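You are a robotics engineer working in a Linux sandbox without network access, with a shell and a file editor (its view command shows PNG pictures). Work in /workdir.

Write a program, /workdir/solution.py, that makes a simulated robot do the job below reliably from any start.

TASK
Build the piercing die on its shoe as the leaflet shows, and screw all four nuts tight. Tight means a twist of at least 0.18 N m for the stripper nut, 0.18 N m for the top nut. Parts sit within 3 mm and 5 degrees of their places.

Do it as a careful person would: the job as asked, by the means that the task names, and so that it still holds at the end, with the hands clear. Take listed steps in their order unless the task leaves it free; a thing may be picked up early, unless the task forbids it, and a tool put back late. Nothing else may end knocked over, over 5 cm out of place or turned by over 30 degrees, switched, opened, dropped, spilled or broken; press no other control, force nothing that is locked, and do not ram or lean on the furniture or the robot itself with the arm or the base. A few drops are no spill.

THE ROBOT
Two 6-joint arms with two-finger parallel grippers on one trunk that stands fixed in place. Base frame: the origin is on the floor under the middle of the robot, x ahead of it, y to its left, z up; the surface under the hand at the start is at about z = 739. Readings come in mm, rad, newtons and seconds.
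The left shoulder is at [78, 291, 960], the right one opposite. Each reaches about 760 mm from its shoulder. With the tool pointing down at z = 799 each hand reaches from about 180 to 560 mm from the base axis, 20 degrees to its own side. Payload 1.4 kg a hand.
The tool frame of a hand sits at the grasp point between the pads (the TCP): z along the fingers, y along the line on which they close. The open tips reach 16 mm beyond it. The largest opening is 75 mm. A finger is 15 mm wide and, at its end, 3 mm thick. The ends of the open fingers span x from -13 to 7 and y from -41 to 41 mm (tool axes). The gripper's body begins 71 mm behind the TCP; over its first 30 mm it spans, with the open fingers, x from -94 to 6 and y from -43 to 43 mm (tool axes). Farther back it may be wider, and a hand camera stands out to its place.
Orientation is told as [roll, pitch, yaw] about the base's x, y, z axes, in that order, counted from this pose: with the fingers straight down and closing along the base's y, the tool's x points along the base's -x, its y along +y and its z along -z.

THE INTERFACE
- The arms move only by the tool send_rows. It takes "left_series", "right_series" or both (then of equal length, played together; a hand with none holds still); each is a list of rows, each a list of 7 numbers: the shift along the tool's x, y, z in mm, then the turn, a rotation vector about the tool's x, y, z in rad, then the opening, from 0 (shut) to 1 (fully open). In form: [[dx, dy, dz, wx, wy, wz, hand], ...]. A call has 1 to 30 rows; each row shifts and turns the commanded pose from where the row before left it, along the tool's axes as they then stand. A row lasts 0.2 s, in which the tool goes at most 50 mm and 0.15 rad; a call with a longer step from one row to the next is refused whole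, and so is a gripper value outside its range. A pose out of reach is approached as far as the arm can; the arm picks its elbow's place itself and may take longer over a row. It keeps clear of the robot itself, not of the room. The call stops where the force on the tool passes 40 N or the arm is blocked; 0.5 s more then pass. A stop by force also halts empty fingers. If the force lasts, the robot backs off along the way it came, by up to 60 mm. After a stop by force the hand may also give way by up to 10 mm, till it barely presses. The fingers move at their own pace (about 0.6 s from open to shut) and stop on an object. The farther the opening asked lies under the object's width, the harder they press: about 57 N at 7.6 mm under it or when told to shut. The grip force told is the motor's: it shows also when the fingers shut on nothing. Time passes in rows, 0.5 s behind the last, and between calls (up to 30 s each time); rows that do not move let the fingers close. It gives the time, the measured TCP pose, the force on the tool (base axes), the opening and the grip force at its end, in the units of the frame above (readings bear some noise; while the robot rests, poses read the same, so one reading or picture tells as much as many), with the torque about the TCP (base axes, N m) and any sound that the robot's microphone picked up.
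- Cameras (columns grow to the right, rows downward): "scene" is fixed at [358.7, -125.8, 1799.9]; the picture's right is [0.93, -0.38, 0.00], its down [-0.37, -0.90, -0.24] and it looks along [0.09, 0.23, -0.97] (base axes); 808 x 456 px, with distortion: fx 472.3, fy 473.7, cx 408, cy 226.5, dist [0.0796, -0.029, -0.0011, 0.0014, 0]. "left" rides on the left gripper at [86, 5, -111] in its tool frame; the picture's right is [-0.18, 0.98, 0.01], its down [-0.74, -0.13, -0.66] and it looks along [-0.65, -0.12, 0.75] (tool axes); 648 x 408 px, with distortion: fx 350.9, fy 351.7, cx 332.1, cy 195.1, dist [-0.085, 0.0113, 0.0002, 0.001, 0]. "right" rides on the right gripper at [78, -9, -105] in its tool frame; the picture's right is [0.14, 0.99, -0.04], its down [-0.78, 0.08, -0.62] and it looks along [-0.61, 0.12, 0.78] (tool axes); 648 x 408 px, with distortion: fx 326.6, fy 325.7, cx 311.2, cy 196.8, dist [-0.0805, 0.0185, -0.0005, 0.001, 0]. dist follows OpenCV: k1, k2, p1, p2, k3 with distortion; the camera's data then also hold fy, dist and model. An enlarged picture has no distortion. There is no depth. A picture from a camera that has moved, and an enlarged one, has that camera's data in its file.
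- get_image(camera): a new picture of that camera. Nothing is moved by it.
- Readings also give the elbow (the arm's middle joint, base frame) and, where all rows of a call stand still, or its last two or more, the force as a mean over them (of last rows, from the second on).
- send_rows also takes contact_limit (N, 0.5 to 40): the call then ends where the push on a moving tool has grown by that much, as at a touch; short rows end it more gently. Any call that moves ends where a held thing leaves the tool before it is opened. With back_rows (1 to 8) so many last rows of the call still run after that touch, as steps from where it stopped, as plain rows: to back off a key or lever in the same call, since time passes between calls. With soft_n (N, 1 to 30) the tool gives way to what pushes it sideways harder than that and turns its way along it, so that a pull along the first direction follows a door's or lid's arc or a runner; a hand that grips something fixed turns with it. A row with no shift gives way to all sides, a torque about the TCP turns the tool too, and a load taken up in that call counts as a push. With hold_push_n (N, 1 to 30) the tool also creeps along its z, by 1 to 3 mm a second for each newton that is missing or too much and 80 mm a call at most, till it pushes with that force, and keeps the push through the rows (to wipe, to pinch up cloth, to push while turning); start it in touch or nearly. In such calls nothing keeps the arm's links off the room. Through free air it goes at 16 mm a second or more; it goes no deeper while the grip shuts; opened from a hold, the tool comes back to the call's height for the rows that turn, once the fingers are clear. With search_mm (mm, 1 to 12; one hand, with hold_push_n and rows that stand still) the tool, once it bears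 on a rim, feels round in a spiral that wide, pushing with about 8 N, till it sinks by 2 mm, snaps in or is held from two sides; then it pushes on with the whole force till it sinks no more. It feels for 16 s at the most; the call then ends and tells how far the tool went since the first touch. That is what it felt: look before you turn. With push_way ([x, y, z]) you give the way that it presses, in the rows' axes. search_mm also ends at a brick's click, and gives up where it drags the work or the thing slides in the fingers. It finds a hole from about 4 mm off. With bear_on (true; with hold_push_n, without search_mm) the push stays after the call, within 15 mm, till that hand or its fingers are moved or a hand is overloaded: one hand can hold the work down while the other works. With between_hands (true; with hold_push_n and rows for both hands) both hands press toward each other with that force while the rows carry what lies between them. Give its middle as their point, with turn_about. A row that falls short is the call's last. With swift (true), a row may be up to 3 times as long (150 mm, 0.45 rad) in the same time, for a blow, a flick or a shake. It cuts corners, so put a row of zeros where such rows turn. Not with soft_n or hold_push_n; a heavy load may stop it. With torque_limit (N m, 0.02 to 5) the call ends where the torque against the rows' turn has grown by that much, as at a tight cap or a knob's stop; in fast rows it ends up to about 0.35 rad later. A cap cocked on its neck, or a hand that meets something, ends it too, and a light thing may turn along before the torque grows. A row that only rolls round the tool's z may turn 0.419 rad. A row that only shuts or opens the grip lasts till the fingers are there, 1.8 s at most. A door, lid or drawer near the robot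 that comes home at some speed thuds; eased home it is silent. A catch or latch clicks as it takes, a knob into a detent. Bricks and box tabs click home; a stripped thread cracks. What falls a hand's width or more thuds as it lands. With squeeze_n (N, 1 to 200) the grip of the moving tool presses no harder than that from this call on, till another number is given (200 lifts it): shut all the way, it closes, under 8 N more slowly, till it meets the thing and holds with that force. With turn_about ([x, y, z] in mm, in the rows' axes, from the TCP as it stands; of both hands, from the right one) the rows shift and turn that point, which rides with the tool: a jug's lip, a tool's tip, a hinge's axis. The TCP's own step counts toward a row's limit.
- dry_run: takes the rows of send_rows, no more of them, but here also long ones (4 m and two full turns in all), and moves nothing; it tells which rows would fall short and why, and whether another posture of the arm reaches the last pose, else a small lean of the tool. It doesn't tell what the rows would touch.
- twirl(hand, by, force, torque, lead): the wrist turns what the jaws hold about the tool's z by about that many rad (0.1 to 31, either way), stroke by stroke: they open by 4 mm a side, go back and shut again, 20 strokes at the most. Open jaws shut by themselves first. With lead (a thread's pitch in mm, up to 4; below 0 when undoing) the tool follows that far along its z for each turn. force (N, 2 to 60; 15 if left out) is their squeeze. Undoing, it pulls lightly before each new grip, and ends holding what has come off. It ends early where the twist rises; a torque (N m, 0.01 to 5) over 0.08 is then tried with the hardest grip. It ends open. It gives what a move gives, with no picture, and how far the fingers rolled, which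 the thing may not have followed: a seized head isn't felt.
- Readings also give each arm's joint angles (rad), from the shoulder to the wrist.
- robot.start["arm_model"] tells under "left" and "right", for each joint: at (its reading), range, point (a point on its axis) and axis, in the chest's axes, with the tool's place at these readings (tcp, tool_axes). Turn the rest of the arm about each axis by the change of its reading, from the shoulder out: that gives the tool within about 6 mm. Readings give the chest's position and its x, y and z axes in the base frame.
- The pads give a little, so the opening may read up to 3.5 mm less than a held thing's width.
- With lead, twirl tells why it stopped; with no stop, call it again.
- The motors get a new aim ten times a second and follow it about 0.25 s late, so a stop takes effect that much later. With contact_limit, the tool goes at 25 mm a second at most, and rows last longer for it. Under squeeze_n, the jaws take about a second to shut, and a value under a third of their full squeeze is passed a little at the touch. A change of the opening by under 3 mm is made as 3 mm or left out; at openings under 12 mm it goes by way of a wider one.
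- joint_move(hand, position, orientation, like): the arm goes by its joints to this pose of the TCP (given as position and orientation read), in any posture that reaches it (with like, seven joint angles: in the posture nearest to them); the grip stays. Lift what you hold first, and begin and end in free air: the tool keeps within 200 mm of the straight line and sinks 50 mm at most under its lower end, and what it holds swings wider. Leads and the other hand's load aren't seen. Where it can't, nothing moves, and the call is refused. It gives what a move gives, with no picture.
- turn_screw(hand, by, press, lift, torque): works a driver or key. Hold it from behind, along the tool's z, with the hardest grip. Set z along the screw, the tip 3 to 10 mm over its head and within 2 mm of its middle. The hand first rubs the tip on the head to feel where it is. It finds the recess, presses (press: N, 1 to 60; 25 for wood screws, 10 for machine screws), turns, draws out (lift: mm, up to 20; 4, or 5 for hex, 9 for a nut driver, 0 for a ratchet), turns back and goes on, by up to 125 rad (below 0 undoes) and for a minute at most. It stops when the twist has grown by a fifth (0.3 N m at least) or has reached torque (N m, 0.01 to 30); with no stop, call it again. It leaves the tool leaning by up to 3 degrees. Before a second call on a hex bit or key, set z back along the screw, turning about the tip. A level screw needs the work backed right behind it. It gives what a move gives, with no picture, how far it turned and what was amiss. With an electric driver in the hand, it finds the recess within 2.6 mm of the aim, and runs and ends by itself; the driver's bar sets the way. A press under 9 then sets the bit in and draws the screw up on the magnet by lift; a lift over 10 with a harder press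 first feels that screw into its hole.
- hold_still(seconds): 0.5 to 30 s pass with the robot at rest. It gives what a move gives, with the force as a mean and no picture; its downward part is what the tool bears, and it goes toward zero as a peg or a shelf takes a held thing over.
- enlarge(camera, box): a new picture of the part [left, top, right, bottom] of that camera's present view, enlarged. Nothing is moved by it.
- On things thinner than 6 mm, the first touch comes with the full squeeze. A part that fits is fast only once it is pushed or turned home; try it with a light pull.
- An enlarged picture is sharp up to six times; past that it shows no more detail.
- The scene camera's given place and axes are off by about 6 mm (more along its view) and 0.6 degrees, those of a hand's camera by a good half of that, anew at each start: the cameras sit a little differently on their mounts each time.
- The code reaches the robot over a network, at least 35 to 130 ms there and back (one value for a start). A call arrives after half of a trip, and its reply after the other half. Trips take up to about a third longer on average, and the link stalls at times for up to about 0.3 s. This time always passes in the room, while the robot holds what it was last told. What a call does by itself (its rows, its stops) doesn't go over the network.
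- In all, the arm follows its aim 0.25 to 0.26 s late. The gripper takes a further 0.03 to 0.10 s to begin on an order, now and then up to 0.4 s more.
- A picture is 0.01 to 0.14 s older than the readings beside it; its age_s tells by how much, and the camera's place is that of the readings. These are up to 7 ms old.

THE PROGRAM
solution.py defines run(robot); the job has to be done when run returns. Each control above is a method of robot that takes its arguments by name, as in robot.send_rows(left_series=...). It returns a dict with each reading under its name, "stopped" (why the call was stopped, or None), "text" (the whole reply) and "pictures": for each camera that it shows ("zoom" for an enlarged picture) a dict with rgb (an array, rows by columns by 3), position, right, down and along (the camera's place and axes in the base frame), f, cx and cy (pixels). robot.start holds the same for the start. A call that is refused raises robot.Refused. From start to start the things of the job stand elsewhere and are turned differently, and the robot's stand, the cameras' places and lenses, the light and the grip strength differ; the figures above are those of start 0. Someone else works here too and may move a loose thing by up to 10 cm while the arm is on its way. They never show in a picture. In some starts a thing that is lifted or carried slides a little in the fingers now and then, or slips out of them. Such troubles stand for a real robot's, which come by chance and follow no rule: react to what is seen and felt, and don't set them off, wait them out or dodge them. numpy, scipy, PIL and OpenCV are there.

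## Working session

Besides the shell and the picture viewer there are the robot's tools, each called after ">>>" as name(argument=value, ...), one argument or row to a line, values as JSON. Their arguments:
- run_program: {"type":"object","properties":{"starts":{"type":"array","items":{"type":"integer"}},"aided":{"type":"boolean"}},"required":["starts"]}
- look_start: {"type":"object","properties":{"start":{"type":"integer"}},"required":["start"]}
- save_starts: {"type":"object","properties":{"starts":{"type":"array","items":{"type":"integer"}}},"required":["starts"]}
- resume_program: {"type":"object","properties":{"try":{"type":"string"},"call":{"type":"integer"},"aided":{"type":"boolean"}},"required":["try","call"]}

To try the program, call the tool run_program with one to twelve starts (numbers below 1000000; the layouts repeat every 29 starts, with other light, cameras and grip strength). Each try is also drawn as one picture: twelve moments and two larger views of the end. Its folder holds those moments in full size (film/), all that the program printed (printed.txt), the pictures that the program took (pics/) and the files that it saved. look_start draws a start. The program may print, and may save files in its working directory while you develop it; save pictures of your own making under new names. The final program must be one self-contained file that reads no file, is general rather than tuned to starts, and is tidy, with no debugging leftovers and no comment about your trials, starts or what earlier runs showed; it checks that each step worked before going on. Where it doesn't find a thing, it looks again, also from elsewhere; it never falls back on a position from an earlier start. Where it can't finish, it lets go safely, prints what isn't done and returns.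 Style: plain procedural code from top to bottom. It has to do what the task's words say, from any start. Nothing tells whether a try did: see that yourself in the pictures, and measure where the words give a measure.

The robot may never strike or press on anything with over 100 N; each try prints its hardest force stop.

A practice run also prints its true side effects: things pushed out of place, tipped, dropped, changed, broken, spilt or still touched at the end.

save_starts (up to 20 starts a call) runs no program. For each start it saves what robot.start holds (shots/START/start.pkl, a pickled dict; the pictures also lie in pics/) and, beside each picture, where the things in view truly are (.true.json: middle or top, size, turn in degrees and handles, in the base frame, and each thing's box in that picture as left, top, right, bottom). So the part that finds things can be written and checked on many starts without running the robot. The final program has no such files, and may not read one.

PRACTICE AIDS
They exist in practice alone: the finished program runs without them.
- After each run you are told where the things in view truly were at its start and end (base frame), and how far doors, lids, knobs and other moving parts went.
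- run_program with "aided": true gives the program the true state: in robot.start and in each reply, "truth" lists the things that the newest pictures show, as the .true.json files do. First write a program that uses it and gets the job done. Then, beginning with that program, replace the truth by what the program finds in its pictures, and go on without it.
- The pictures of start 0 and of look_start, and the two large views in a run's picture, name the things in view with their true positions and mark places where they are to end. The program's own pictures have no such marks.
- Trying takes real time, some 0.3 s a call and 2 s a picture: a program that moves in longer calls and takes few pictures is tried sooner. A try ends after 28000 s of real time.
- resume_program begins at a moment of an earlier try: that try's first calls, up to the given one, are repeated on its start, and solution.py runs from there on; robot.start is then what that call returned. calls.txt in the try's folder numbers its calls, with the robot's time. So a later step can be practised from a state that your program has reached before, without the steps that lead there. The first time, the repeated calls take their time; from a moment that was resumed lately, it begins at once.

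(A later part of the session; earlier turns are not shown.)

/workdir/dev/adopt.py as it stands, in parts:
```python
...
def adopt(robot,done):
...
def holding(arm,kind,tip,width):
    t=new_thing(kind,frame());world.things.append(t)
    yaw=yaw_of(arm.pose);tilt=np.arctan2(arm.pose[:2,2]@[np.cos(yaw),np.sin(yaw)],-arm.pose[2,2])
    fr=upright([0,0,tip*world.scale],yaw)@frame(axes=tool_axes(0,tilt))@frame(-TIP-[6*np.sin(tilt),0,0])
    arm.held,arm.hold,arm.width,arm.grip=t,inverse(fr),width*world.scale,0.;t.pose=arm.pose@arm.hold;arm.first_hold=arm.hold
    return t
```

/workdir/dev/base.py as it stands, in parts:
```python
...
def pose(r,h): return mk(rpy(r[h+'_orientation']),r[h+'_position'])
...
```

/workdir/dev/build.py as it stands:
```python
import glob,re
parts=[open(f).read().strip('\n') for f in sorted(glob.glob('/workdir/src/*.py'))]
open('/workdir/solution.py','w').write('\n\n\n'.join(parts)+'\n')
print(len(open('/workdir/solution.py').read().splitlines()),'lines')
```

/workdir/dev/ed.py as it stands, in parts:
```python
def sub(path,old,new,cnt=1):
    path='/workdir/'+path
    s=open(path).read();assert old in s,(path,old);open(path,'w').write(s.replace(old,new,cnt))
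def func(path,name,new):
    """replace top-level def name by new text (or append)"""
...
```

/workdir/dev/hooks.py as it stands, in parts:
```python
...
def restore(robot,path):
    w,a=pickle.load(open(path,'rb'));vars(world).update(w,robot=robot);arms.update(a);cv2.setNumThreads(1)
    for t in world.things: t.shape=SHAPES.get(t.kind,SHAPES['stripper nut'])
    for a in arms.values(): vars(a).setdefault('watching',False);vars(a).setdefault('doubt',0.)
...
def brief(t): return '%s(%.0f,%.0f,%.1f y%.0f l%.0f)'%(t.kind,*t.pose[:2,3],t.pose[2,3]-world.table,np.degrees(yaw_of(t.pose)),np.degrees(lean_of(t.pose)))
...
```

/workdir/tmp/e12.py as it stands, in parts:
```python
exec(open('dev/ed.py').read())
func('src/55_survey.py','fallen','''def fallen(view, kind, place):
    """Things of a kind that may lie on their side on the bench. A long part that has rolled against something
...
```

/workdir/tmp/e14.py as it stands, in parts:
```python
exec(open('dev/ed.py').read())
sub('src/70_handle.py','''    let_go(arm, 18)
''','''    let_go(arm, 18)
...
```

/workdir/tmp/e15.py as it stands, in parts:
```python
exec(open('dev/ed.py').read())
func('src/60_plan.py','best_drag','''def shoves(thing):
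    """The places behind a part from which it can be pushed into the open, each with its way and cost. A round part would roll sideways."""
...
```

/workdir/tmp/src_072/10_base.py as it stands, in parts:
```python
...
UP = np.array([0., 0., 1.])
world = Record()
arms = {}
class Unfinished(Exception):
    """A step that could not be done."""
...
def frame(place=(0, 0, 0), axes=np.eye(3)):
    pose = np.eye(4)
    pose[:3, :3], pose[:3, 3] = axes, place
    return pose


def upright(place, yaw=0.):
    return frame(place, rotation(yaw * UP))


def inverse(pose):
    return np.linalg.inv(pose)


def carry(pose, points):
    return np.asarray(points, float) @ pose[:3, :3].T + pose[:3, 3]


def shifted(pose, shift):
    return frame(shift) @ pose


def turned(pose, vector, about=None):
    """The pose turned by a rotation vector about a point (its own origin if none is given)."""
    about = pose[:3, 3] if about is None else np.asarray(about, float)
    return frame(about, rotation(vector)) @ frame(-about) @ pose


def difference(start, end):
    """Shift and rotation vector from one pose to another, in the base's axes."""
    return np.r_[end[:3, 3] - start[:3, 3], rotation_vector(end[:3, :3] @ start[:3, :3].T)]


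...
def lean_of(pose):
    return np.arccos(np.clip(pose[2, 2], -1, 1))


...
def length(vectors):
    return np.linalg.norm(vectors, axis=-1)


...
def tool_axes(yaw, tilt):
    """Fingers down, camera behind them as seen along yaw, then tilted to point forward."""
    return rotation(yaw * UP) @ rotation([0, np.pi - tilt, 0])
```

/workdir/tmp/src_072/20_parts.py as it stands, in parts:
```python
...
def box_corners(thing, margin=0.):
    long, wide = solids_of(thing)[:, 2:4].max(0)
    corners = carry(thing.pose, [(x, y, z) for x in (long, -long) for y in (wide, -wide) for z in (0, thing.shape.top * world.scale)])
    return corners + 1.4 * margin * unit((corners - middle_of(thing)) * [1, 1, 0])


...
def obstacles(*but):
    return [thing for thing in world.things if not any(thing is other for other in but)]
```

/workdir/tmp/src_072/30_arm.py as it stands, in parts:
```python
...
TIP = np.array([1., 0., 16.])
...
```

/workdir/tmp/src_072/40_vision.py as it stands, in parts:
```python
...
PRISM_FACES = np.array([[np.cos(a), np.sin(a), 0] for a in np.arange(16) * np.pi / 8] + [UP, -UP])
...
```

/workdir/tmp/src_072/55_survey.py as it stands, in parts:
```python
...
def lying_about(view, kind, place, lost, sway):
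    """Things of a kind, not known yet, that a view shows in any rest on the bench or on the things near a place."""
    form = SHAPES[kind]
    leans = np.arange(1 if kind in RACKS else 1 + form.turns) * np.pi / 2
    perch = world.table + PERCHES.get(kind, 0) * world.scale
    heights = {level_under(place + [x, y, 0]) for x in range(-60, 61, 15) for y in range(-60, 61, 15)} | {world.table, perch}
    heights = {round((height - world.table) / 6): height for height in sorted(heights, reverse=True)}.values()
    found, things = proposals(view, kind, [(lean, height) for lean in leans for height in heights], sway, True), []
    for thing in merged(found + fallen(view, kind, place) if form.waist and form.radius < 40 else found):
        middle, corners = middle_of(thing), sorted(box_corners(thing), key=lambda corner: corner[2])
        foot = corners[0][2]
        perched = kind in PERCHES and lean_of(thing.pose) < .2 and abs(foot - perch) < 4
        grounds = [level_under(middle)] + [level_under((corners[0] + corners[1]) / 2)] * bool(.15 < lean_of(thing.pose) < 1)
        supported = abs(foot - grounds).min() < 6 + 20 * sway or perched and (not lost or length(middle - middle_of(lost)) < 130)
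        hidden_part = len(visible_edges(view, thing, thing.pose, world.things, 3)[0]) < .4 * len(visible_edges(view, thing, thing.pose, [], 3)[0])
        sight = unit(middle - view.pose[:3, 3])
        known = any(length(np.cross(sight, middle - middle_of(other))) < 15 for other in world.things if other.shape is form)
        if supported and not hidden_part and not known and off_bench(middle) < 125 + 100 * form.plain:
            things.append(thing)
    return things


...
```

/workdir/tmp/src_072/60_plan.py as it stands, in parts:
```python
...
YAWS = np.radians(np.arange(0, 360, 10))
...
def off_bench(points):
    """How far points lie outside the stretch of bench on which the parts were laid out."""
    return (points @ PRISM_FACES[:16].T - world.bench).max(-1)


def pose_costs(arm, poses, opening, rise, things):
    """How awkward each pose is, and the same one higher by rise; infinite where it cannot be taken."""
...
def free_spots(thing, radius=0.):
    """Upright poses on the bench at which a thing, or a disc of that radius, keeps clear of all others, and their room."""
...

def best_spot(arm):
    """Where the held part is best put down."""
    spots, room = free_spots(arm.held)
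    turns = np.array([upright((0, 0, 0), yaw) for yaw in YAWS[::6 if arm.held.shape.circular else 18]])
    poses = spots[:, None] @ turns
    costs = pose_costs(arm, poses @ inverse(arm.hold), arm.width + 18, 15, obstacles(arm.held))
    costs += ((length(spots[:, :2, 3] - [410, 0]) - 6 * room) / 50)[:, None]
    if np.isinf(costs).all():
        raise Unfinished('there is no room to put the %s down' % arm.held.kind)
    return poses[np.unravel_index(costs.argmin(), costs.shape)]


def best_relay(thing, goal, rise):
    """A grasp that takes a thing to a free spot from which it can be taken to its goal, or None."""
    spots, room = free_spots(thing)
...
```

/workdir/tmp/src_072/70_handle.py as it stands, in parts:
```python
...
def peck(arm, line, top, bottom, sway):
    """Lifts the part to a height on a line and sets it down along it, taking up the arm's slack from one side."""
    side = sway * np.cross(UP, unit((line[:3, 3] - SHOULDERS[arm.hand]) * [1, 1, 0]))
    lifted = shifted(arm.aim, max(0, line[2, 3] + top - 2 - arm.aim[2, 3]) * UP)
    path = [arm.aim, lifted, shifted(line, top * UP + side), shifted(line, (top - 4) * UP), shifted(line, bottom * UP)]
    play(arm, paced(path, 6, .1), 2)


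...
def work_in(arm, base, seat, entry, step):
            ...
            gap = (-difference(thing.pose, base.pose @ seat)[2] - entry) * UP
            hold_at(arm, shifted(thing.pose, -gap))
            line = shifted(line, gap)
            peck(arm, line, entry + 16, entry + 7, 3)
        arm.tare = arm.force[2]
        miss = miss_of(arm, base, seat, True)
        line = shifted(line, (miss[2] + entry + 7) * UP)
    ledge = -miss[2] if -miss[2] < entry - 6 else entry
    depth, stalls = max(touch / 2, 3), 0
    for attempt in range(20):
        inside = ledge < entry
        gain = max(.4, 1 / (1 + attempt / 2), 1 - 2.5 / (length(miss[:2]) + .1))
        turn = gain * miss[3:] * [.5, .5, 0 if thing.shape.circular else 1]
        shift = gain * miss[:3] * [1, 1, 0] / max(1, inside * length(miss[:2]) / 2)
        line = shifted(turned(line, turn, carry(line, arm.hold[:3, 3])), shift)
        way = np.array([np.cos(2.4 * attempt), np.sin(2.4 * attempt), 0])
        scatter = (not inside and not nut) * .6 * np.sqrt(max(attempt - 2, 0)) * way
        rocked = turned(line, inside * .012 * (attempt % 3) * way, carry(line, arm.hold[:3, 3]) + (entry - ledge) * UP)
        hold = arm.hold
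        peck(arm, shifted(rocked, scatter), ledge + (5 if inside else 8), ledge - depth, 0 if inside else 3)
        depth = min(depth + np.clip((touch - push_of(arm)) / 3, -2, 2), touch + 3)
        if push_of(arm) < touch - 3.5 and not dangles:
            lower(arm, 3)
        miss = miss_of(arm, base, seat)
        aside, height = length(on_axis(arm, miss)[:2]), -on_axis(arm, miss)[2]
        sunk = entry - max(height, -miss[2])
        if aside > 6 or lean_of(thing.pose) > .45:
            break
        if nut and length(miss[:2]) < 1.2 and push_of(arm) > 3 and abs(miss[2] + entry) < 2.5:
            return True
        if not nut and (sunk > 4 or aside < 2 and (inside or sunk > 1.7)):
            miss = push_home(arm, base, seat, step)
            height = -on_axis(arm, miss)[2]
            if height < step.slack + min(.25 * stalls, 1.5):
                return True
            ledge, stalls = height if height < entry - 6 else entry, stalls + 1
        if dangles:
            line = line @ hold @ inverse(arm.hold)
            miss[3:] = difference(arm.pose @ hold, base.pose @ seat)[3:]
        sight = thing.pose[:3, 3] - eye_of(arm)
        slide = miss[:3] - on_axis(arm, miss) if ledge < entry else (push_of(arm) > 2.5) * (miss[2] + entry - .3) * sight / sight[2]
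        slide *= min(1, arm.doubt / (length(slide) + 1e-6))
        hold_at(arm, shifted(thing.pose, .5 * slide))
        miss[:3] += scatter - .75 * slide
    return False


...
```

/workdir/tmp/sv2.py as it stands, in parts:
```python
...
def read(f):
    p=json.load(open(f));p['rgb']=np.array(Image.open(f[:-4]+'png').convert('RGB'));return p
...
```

View /workdir/tmp/a.png

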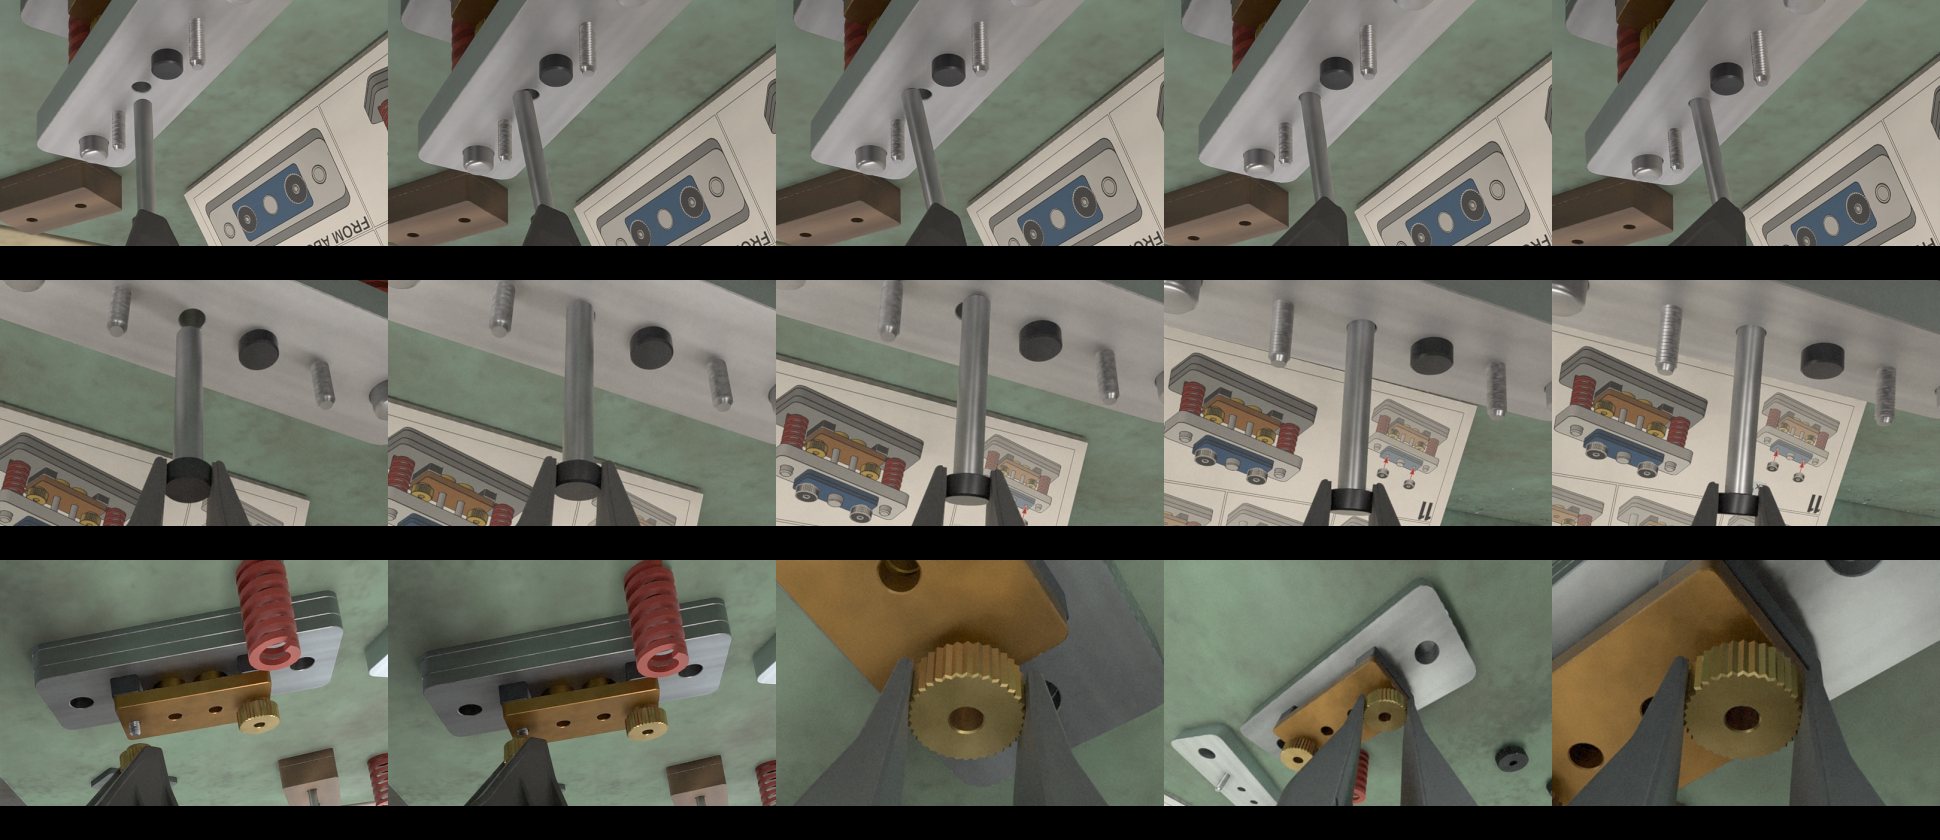

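```bash
cd /workdir && python3 - <<'E'
exec(open('dev/ed.py').read())
H='src/70_handle.py'
sub(H,"""    depth, stalls = max(touch / 2, 3), 0
""","""    depth, stalls, first_hold = max(touch / 2, 3), 0, arm.hold
""")
sub(H,"""        peck(arm, shifted(rocked, scatter), ledge + (5 if inside else 8), ledge - depth, 0 if inside else 3)
""","""        lift = 5 if inside else 17 if dangles and length(miss_of_lean(thing, base)) > .06 else 8      # a swung part is righted only in free air
        peck(arm, shifted(rocked, scatter), ledge + lift, ledge - depth, 0 if inside else 3)
""".replace("length(miss_of_lean(thing, base))","lean_of(inverse(base.pose) @ thing.pose)").replace("""        lift = 5 if inside else 17 if dangles and lean_of(inverse(base.pose) @ thing.pose) > .06 else 8      # a swung part is righted only in free air
        peck(arm, shifted(rocked, scatter), ledge + lift,""","""        swung = dangles and lean_of(inverse(base.pose) @ thing.pose) > .06      # it follows the hand upright only in free air
        peck(arm, shifted(rocked, scatter), ledge + (5 if inside else 8 + 9 * swung),"""))
sub(H,"""        if dangles:
            line = line @ hold @ inverse(arm.hold)
            miss[3:] = difference(arm.pose @ hold, base.pose @ seat)[3:]
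""","""        if dangles and ledge == entry:
            if lean_of(inverse(first_hold) @ arm.hold) > .45:
                break
            unswung = difference(arm.pose @ hold, base.pose @ seat)[3:]
            if length(unswung[:2]) < length(miss[3:5]):
                line, miss[3:] = line @ hold @ inverse(arm.hold), unswung
""")
func('src/60_plan.py','best_spot','''def best_spot(arm):
    """Where the held part is best put down: upright, or on its side if it has swung too far in the fingers for that."""
    form = arm.held.shape
    for lean in (0, np.pi / 2, -np.pi / 2):
        half, radius = bool(lean) * world.scale * np.array([form.top / 2, form.radius])
        spots, room = free_spots(arm.held, half)
        turns = np.array([upright((0, 0, 0), yaw) for yaw in YAWS[::6 if form.circular else 18]])
        poses = spots[:, None] @ turns @ shifted(turned(frame(), lean * arm.hold[1, :3], half * UP), (radius - half) * UP)
        costs = pose_costs(arm, poses @ inverse(arm.hold), arm.width + 18, 15, obstacles(arm.held))
        costs += ((length(spots[:, :2, 3] - [410, 0]) - 6 * room) / 50)[:, None]
        if np.isfinite(costs).any():
            return poses[np.unravel_index(costs.argmin(), costs.shape)]
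    raise Unfinished('there is no room to put the %s down' % arm.held.kind)
''')
S='src/55_survey.py'
sub(S,"""        if supported and not hidden_part and not known and off_bench(middle) < 125 + 100 * form.plain:
""","""        far_roller = form.plain or form.circular and world.variety > 1 and thing.worth > 6     # other work lies out there, too
        if supported and not hidden_part and not known and off_bench(middle) < 125 + 100 * far_roller:
""")
E
sed -n '/^def lean_of/,/^def /p;/^def turned/,/^def /p' src/10_base.py; sed -n '/^def appraise/,/^def /p' src/55_survey.py; grep -n "def circular\|circular" src/20_parts.py | head -4
grep -h -B1 "SEEK found" runs/0[3-4]*/log.txt >/dev/null; for f in runs/0[34]*/log.txt; do grep -B2 "SEEK found" $f | grep " cand " | grep -E "nut|button" | sed -E 's/.*cand ([a-z ]+)\([^)]* l([0-9]+)\) w([0-9]+).*/\1 l\2 w\3/'; done | sort | tr '\n' ';' | cut -c1-1500; echo
cat > tmp/bs.py <<'E'
exec(open('/workdir/tmp/sv2.py').read())
exec(open('/workdir/dev/adopt.py').read())
restore(None,'runs/062_start203/state_end.pkl');T=world.table
world.bench=(np.array([t.pose[:3,3] for t in world.things]+[[425,-250,T],[344,100,T]])@PRISM_FACES[:16].T).max(0)
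a=arms['right']
for kind,tip,w in(('headed punch',56,12),('guide pillar',75,14),('die spring',30,24),('top nut',2,24),('backing plate',2,40)):
  for tilt in (0,.6,1.2,1.5,1.8,-1.2):
    a.pose=a.aim=frame([400,-150,900],tool_axes(0,tilt));t=holding(a,kind,tip,w)
    try:
        g=best_spot(a);h=g@inverse(a.hold);t.pose=g
        print(kind,tilt,brief(t),'hand tilt %.0f'%np.degrees(np.pi-lean_of(h)),'low %.1f'%(box_corners(t)[:,2].min()-T),'tip %.1f'%(carry(h,TIP)[2]-T))
    except Unfinished as e: print(kind,tilt,e)
    world.things.remove(t)
E
timeout 100 python3 tmp/bs.py; for d in runs/048_*; do wc -l < $d/calls.txt; done | tr '\n' ' '
```

```text
def turned(pose, vector, about=None):
    """The pose turned by a rotation vector about a point (its own origin if none is given)."""
    about = pose[:3, 3] if about is None else np.asarray(about, float)
    return frame(about, rotation(vector)) @ frame(-about) @ pose


def difference(start, end):
def lean_of(pose):
    return np.arccos(np.clip(pose[2, 2], -1, 1))


def wrapped(angle, period=2 * np.pi):
def appraise(view, edges, thing, sway):
    """Fits a proposed thing to a view, and notes how well it agrees (worth) and how large it seems (size)."""
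    thing.worth, thing.size = 0, 1
    if not right_tint(view, thing):
        return
    if max(thing.shape.radius, thing.shape.top) > 30:
        thing.pose = at_height(search_picture(edges, thing, 16, grain=1.5), view, thing.pose[2, 3])
    spread, reaches = ([10, 10, 10], (7, 5, 3, 2)) if thing.shape.material == 'red' else ([4, 4, 30 * sway], (4, 2, 1))
    fit = fit_thing([edges], thing, spread + [sway, sway, .06], reaches)
    if fit.share > .5 and fit.least > .35 and fit.count > 40:
        thing.pose, thing.worth = at_height(fit.pose, view, thing.pose[2, 3]), (fit.share - .45) ** 2 * fit.count
        if thing.shape.material == 'brass':
            free = fit_thing([edges], thing, [30, 30, 30, .01, .01, .02], (1.5, 1))
            thing.size = length(fit.pose[:3, 3] - view.pose[:3, 3]) / length(free.pose[:3, 3] - view.pose[:3, 3])


def at_height(pose, view, height):
28:                  circular=all(s[0] == s[1] == 0 and s[2] == s[3] == s[4] for s in solids),
die button  l0 w16;die button  l1 w14;die button  l1 w14;die button  l1 w15;die button  l1 w18;die button  l1 w19;die button  l1 w19;die button  l1 w19;die button  l1 w23;die button  l1 w24;die button  l1 w25;die button  l12 w9;die button  l90 w24;stripper nut  l1 w13;stripper nut  l1 w16;stripper nut  l1 w16;stripper nut  l1 w20;stripper nut  l1 w22;stripper nut  l1 w23;stripper nut  l177 w17;stripper nut  l178 w11;stripper nut  l178 w13;stripper nut  l178 w18;stripper nut  l179 w17;stripper nut  l2 w11;stripper nut  l2 w21;stripper nut  l89 w19;stripper nut  l89 w5;stripper nut  l89 w5;stripper nut  l89 w5;stripper nut  l90 w16;stripper nut  l90 w22;stripper nut  l90 w22;stripper nut  l90 w5;top nut  l0 w20;top nut  l0 w20;top nut  l0 w21;top nut  l0 w21;top nut  l0 w23;top nut  l0 w23;top nut  l0 w23;top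 nut  l0 w24;top nut  l0 w24;top nut  l1 w12;top nut  l1 w17;top nut  l1 w18;top nut  l1 w19;top nut  l1 w20;top nut  l1 w20;top nut  l1 w21;top nut  l1 w21;top nut  l1 w24;top nut  l1 w25;top nut  l1 w8;top nut  l1 w9;top nut  l176 w14;top nut  l177 w10;top nut  l177 w9;top nut  l178 w15;top nut  l178 w16;top nut  l2 w12;top nut  l2 w15;top nut  l2 w18;top nut  l2 w18;top nut  l2 w18;top nut  l2 w20;top nut  l2 w20;top nut  l2 w21;top nut  l2 w21;top nut  l2 w22;top nut  l2 w8;top nut  l3 w17;top nut  l3 w19;top nut  l3 w20;top nut  l89 w5;top nut  l90 w21;top nut  l90 w7;

headed punch 0 headed punch(400,0,0.0 y120 l0) hand tilt 0 low 0.0 tip 55.8
1266 1432 1237 1273 1363 1257 1428 1208 1345 1282 1311 1379 Traceback (most recent call last):
  File "/workdir/tmp/bs.py", line 13, in <module>
    world.things.remove(t)
    ~~~~~~~~~~~~~~~~~~~^^^
ValueError: The truth value of an array with more than one element is ambiguous. Use a.any() or a.all()
```

```bash
cd /workdir && python3 - <<'E'
exec(open('dev/ed.py').read())
sub('src/55_survey.py',"""world.variety > 1 and thing.worth > 6     # other work lies out there, too""","""world.variety > 1 and thing.worth > 70 * sway     # other work lies out there, too""")
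E
sed -i 's/world.things.remove(t)/world.things.pop()/' tmp/bs.py; timeout 100 python3 tmp/bs.py; diff -u tmp/src_072/70_handle.py src/70_handle.py; python3 dev/lint.py | grep -E "undefined|unused gl"; awk 'length>150' src/*.py | wc -l
```

```text
headed punch 0 headed punch(400,0,0.0 y120 l0) hand tilt 0 low 0.0 tip 55.8
headed punch 0.6 headed punch(420,0,0.0 y60 l0) hand tilt 34 low 0.0 tip 57.7
headed punch 1.2 headed punch(420,0,0.0 y-0 l0) hand tilt 69 low 0.0 tip 61.0
headed punch 1.5 headed punch(405,25,6.4 y-60 l90) hand tilt 4 low 0.0 tip 6.0
headed punch 1.8 headed punch(415,-25,6.4 y120 l90) hand tilt 13 low 0.0 tip 7.7
headed punch -1.2 headed punch(415,25,6.4 y60 l90) hand tilt 21 low -0.0 tip 4.4
guide pillar 0 guide pillar(420,0,0.0 y-60 l0) hand tilt 0 low 0.0 tip 74.8
guide pillar 0.6 guide pillar(400,0,0.0 y60 l0) hand tilt 34 low 0.0 tip 76.7
guide pillar 1.2 guide pillar(420,0,0.0 y-0 l0) hand tilt 69 low 0.0 tip 80.0
guide pillar 1.5 guide pillar(377,40,6.9 y-60 l90) hand tilt 4 low 0.0 tip 6.5
guide pillar 1.8 guide pillar(423,-40,6.9 y120 l90) hand tilt 13 low 0.0 tip 8.2
guide pillar -1.2 guide pillar(400,0,0.0 y-60 l0) hand tilt 69 low 0.0 tip 80.0
die spring 0 die spring(400,0,0.0 y120 l0) hand tilt 0 low 0.0 tip 29.9
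die spring 0.6 die spring(420,0,0.0 y60 l0) hand tilt 34 low 0.0 tip 31.8
die spring 1.2 die spring(388,22,11.9 y-60 l90) hand tilt 21 low 0.0 tip 9.8
die spring 1.5 die spring(408,22,11.9 y-60 l90) hand tilt 4 low 0.0 tip 11.4
die spring 1.8 die spring(388,-22,11.9 y60 l90) hand tilt 13 low 0.0 tip 13.2
die spring -1.2 die spring(412,22,11.9 y60 l90) hand tilt 21 low 0.0 tip 9.8
top nut 0 top nut(400,0,0.0 y120 l0) hand tilt 0 low 0.0 tip 2.0
top nut 0.6 top nut(420,0,0.0 y60 l0) hand tilt 34 low 0.0 tip 3.9
top nut 1.2 top nut(397,6,12.7 y-60 l90) hand tilt 21 low 0.0 tip 10.6
top nut 1.5 top nut(417,6,12.7 y-60 l90) hand tilt 4 low 0.0 tip 12.2
top nut 1.8 top nut(397,-6,12.7 y60 l90) hand tilt 13 low 0.0 tip 14.0
top nut -1.2 top nut(403,6,12.7 y60 l90) hand tilt 21 low 0.0 tip 10.6
backing plate 0 backing plate(400,0,0.0 y120 l0) hand tilt 0 low 0.0 tip 2.0
backing plate 0.6 backing plate(420,0,0.0 y60 l0) hand tilt 34 low 0.0 tip 3.9
backing plate 1.2 backing plate(350,-60,50.3 y-0 l90) hand tilt 21 low 2.5 tip 48.3
backing plate 1.5 backing plate(390,-20,50.3 y-0 l90) hand tilt 4 low 2.5 tip 49.9
backing plate 1.8 backing plate(390,0,50.3 y-0 l90) hand tilt 13 low 2.5 tip 51.7
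backing plate -1.2 backing plate(410,0,50.3 y-0 l90) hand tilt 21 low 2.5 tip 48.3
--- tmp/src_072/70_handle.py	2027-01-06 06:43:03.258215556 +0000
+++ src/70_handle.py	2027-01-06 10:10:56.219356656 +0000
@@ -359,7 +359,7 @@
         miss = miss_of(arm, base, seat, True)
         line = shifted(line, (miss[2] + entry + 7) * UP)
     ledge = -miss[2] if -miss[2] < entry - 6 else entry
-    depth, stalls = max(touch / 2, 3), 0
+    depth, stalls, first_hold = max(touch / 2, 3), 0, arm.hold
     for attempt in range(20):
         inside = ledge < entry
         gain = max(.4, 1 / (1 + attempt / 2), 1 - 2.5 / (length(miss[:2]) + .1))
@@ -370,7 +370,8 @@
         scatter = (not inside and not nut) * .6 * np.sqrt(max(attempt - 2, 0)) * way
         rocked = turned(line, inside * .012 * (attempt % 3) * way, carry(line, arm.hold[:3, 3]) + (entry - ledge) * UP)
         hold = arm.hold
-        peck(arm, shifted(rocked, scatter), ledge + (5 if inside else 8), ledge - depth, 0 if inside else 3)
+        swung = dangles and lean_of(inverse(base.pose) @ thing.pose) > .06      # it follows the hand upright only in free air
+        peck(arm, shifted(rocked, scatter), ledge + (5 if inside else 8 + 9 * swung), ledge - depth, 0 if inside else 3)
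         depth = min(depth + np.clip((touch - push_of(arm)) / 3, -2, 2), touch + 3)
         if push_of(arm) < touch - 3.5 and not dangles:
             lower(arm, 3)
@@ -387,9 +388,12 @@
             if height < step.slack + min(.25 * stalls, 1.5):
                 return True
             ledge, stalls = height if height < entry - 6 else entry, stalls + 1
-        if dangles:
-            line = line @ hold @ inverse(arm.hold)
-            miss[3:] = difference(arm.pose @ hold, base.pose @ seat)[3:]
+        if dangles and ledge == entry:
+            if lean_of(inverse(first_hold) @ arm.hold) > .45:
+                break
+            unswung = difference(arm.pose @ hold, base.pose @ seat)[3:]
+            if length(unswung[:2]) < length(miss[3:5]):
+                line, miss[3:] = line @ hold @ inverse(arm.hold), unswung
         sight = thing.pose[:3, 3] - eye_of(arm)
         slide = miss[:3] - on_axis(arm, miss) if ledge < entry else (push_of(arm) > 2.5) * (miss[2] + entry - .3) * sight / sight[2]
         slide *= min(1, arm.doubt / (length(slide) + 1e-6))
unused globals {'_', 'run'}
0
```

```bash
cd /workdir && python3 dev/build.py && rm -rf tmp/src_073 && cp -r src tmp/src_073 && cp solution.py tmp/solution_073.py && python3 -c "import runpy;print('run' in runpy.run_path('solution.py'))"; df -h . | tail -1
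```

```text
2418 lines
True
/dev/vda        252G  6.4G   75G   8% /
```

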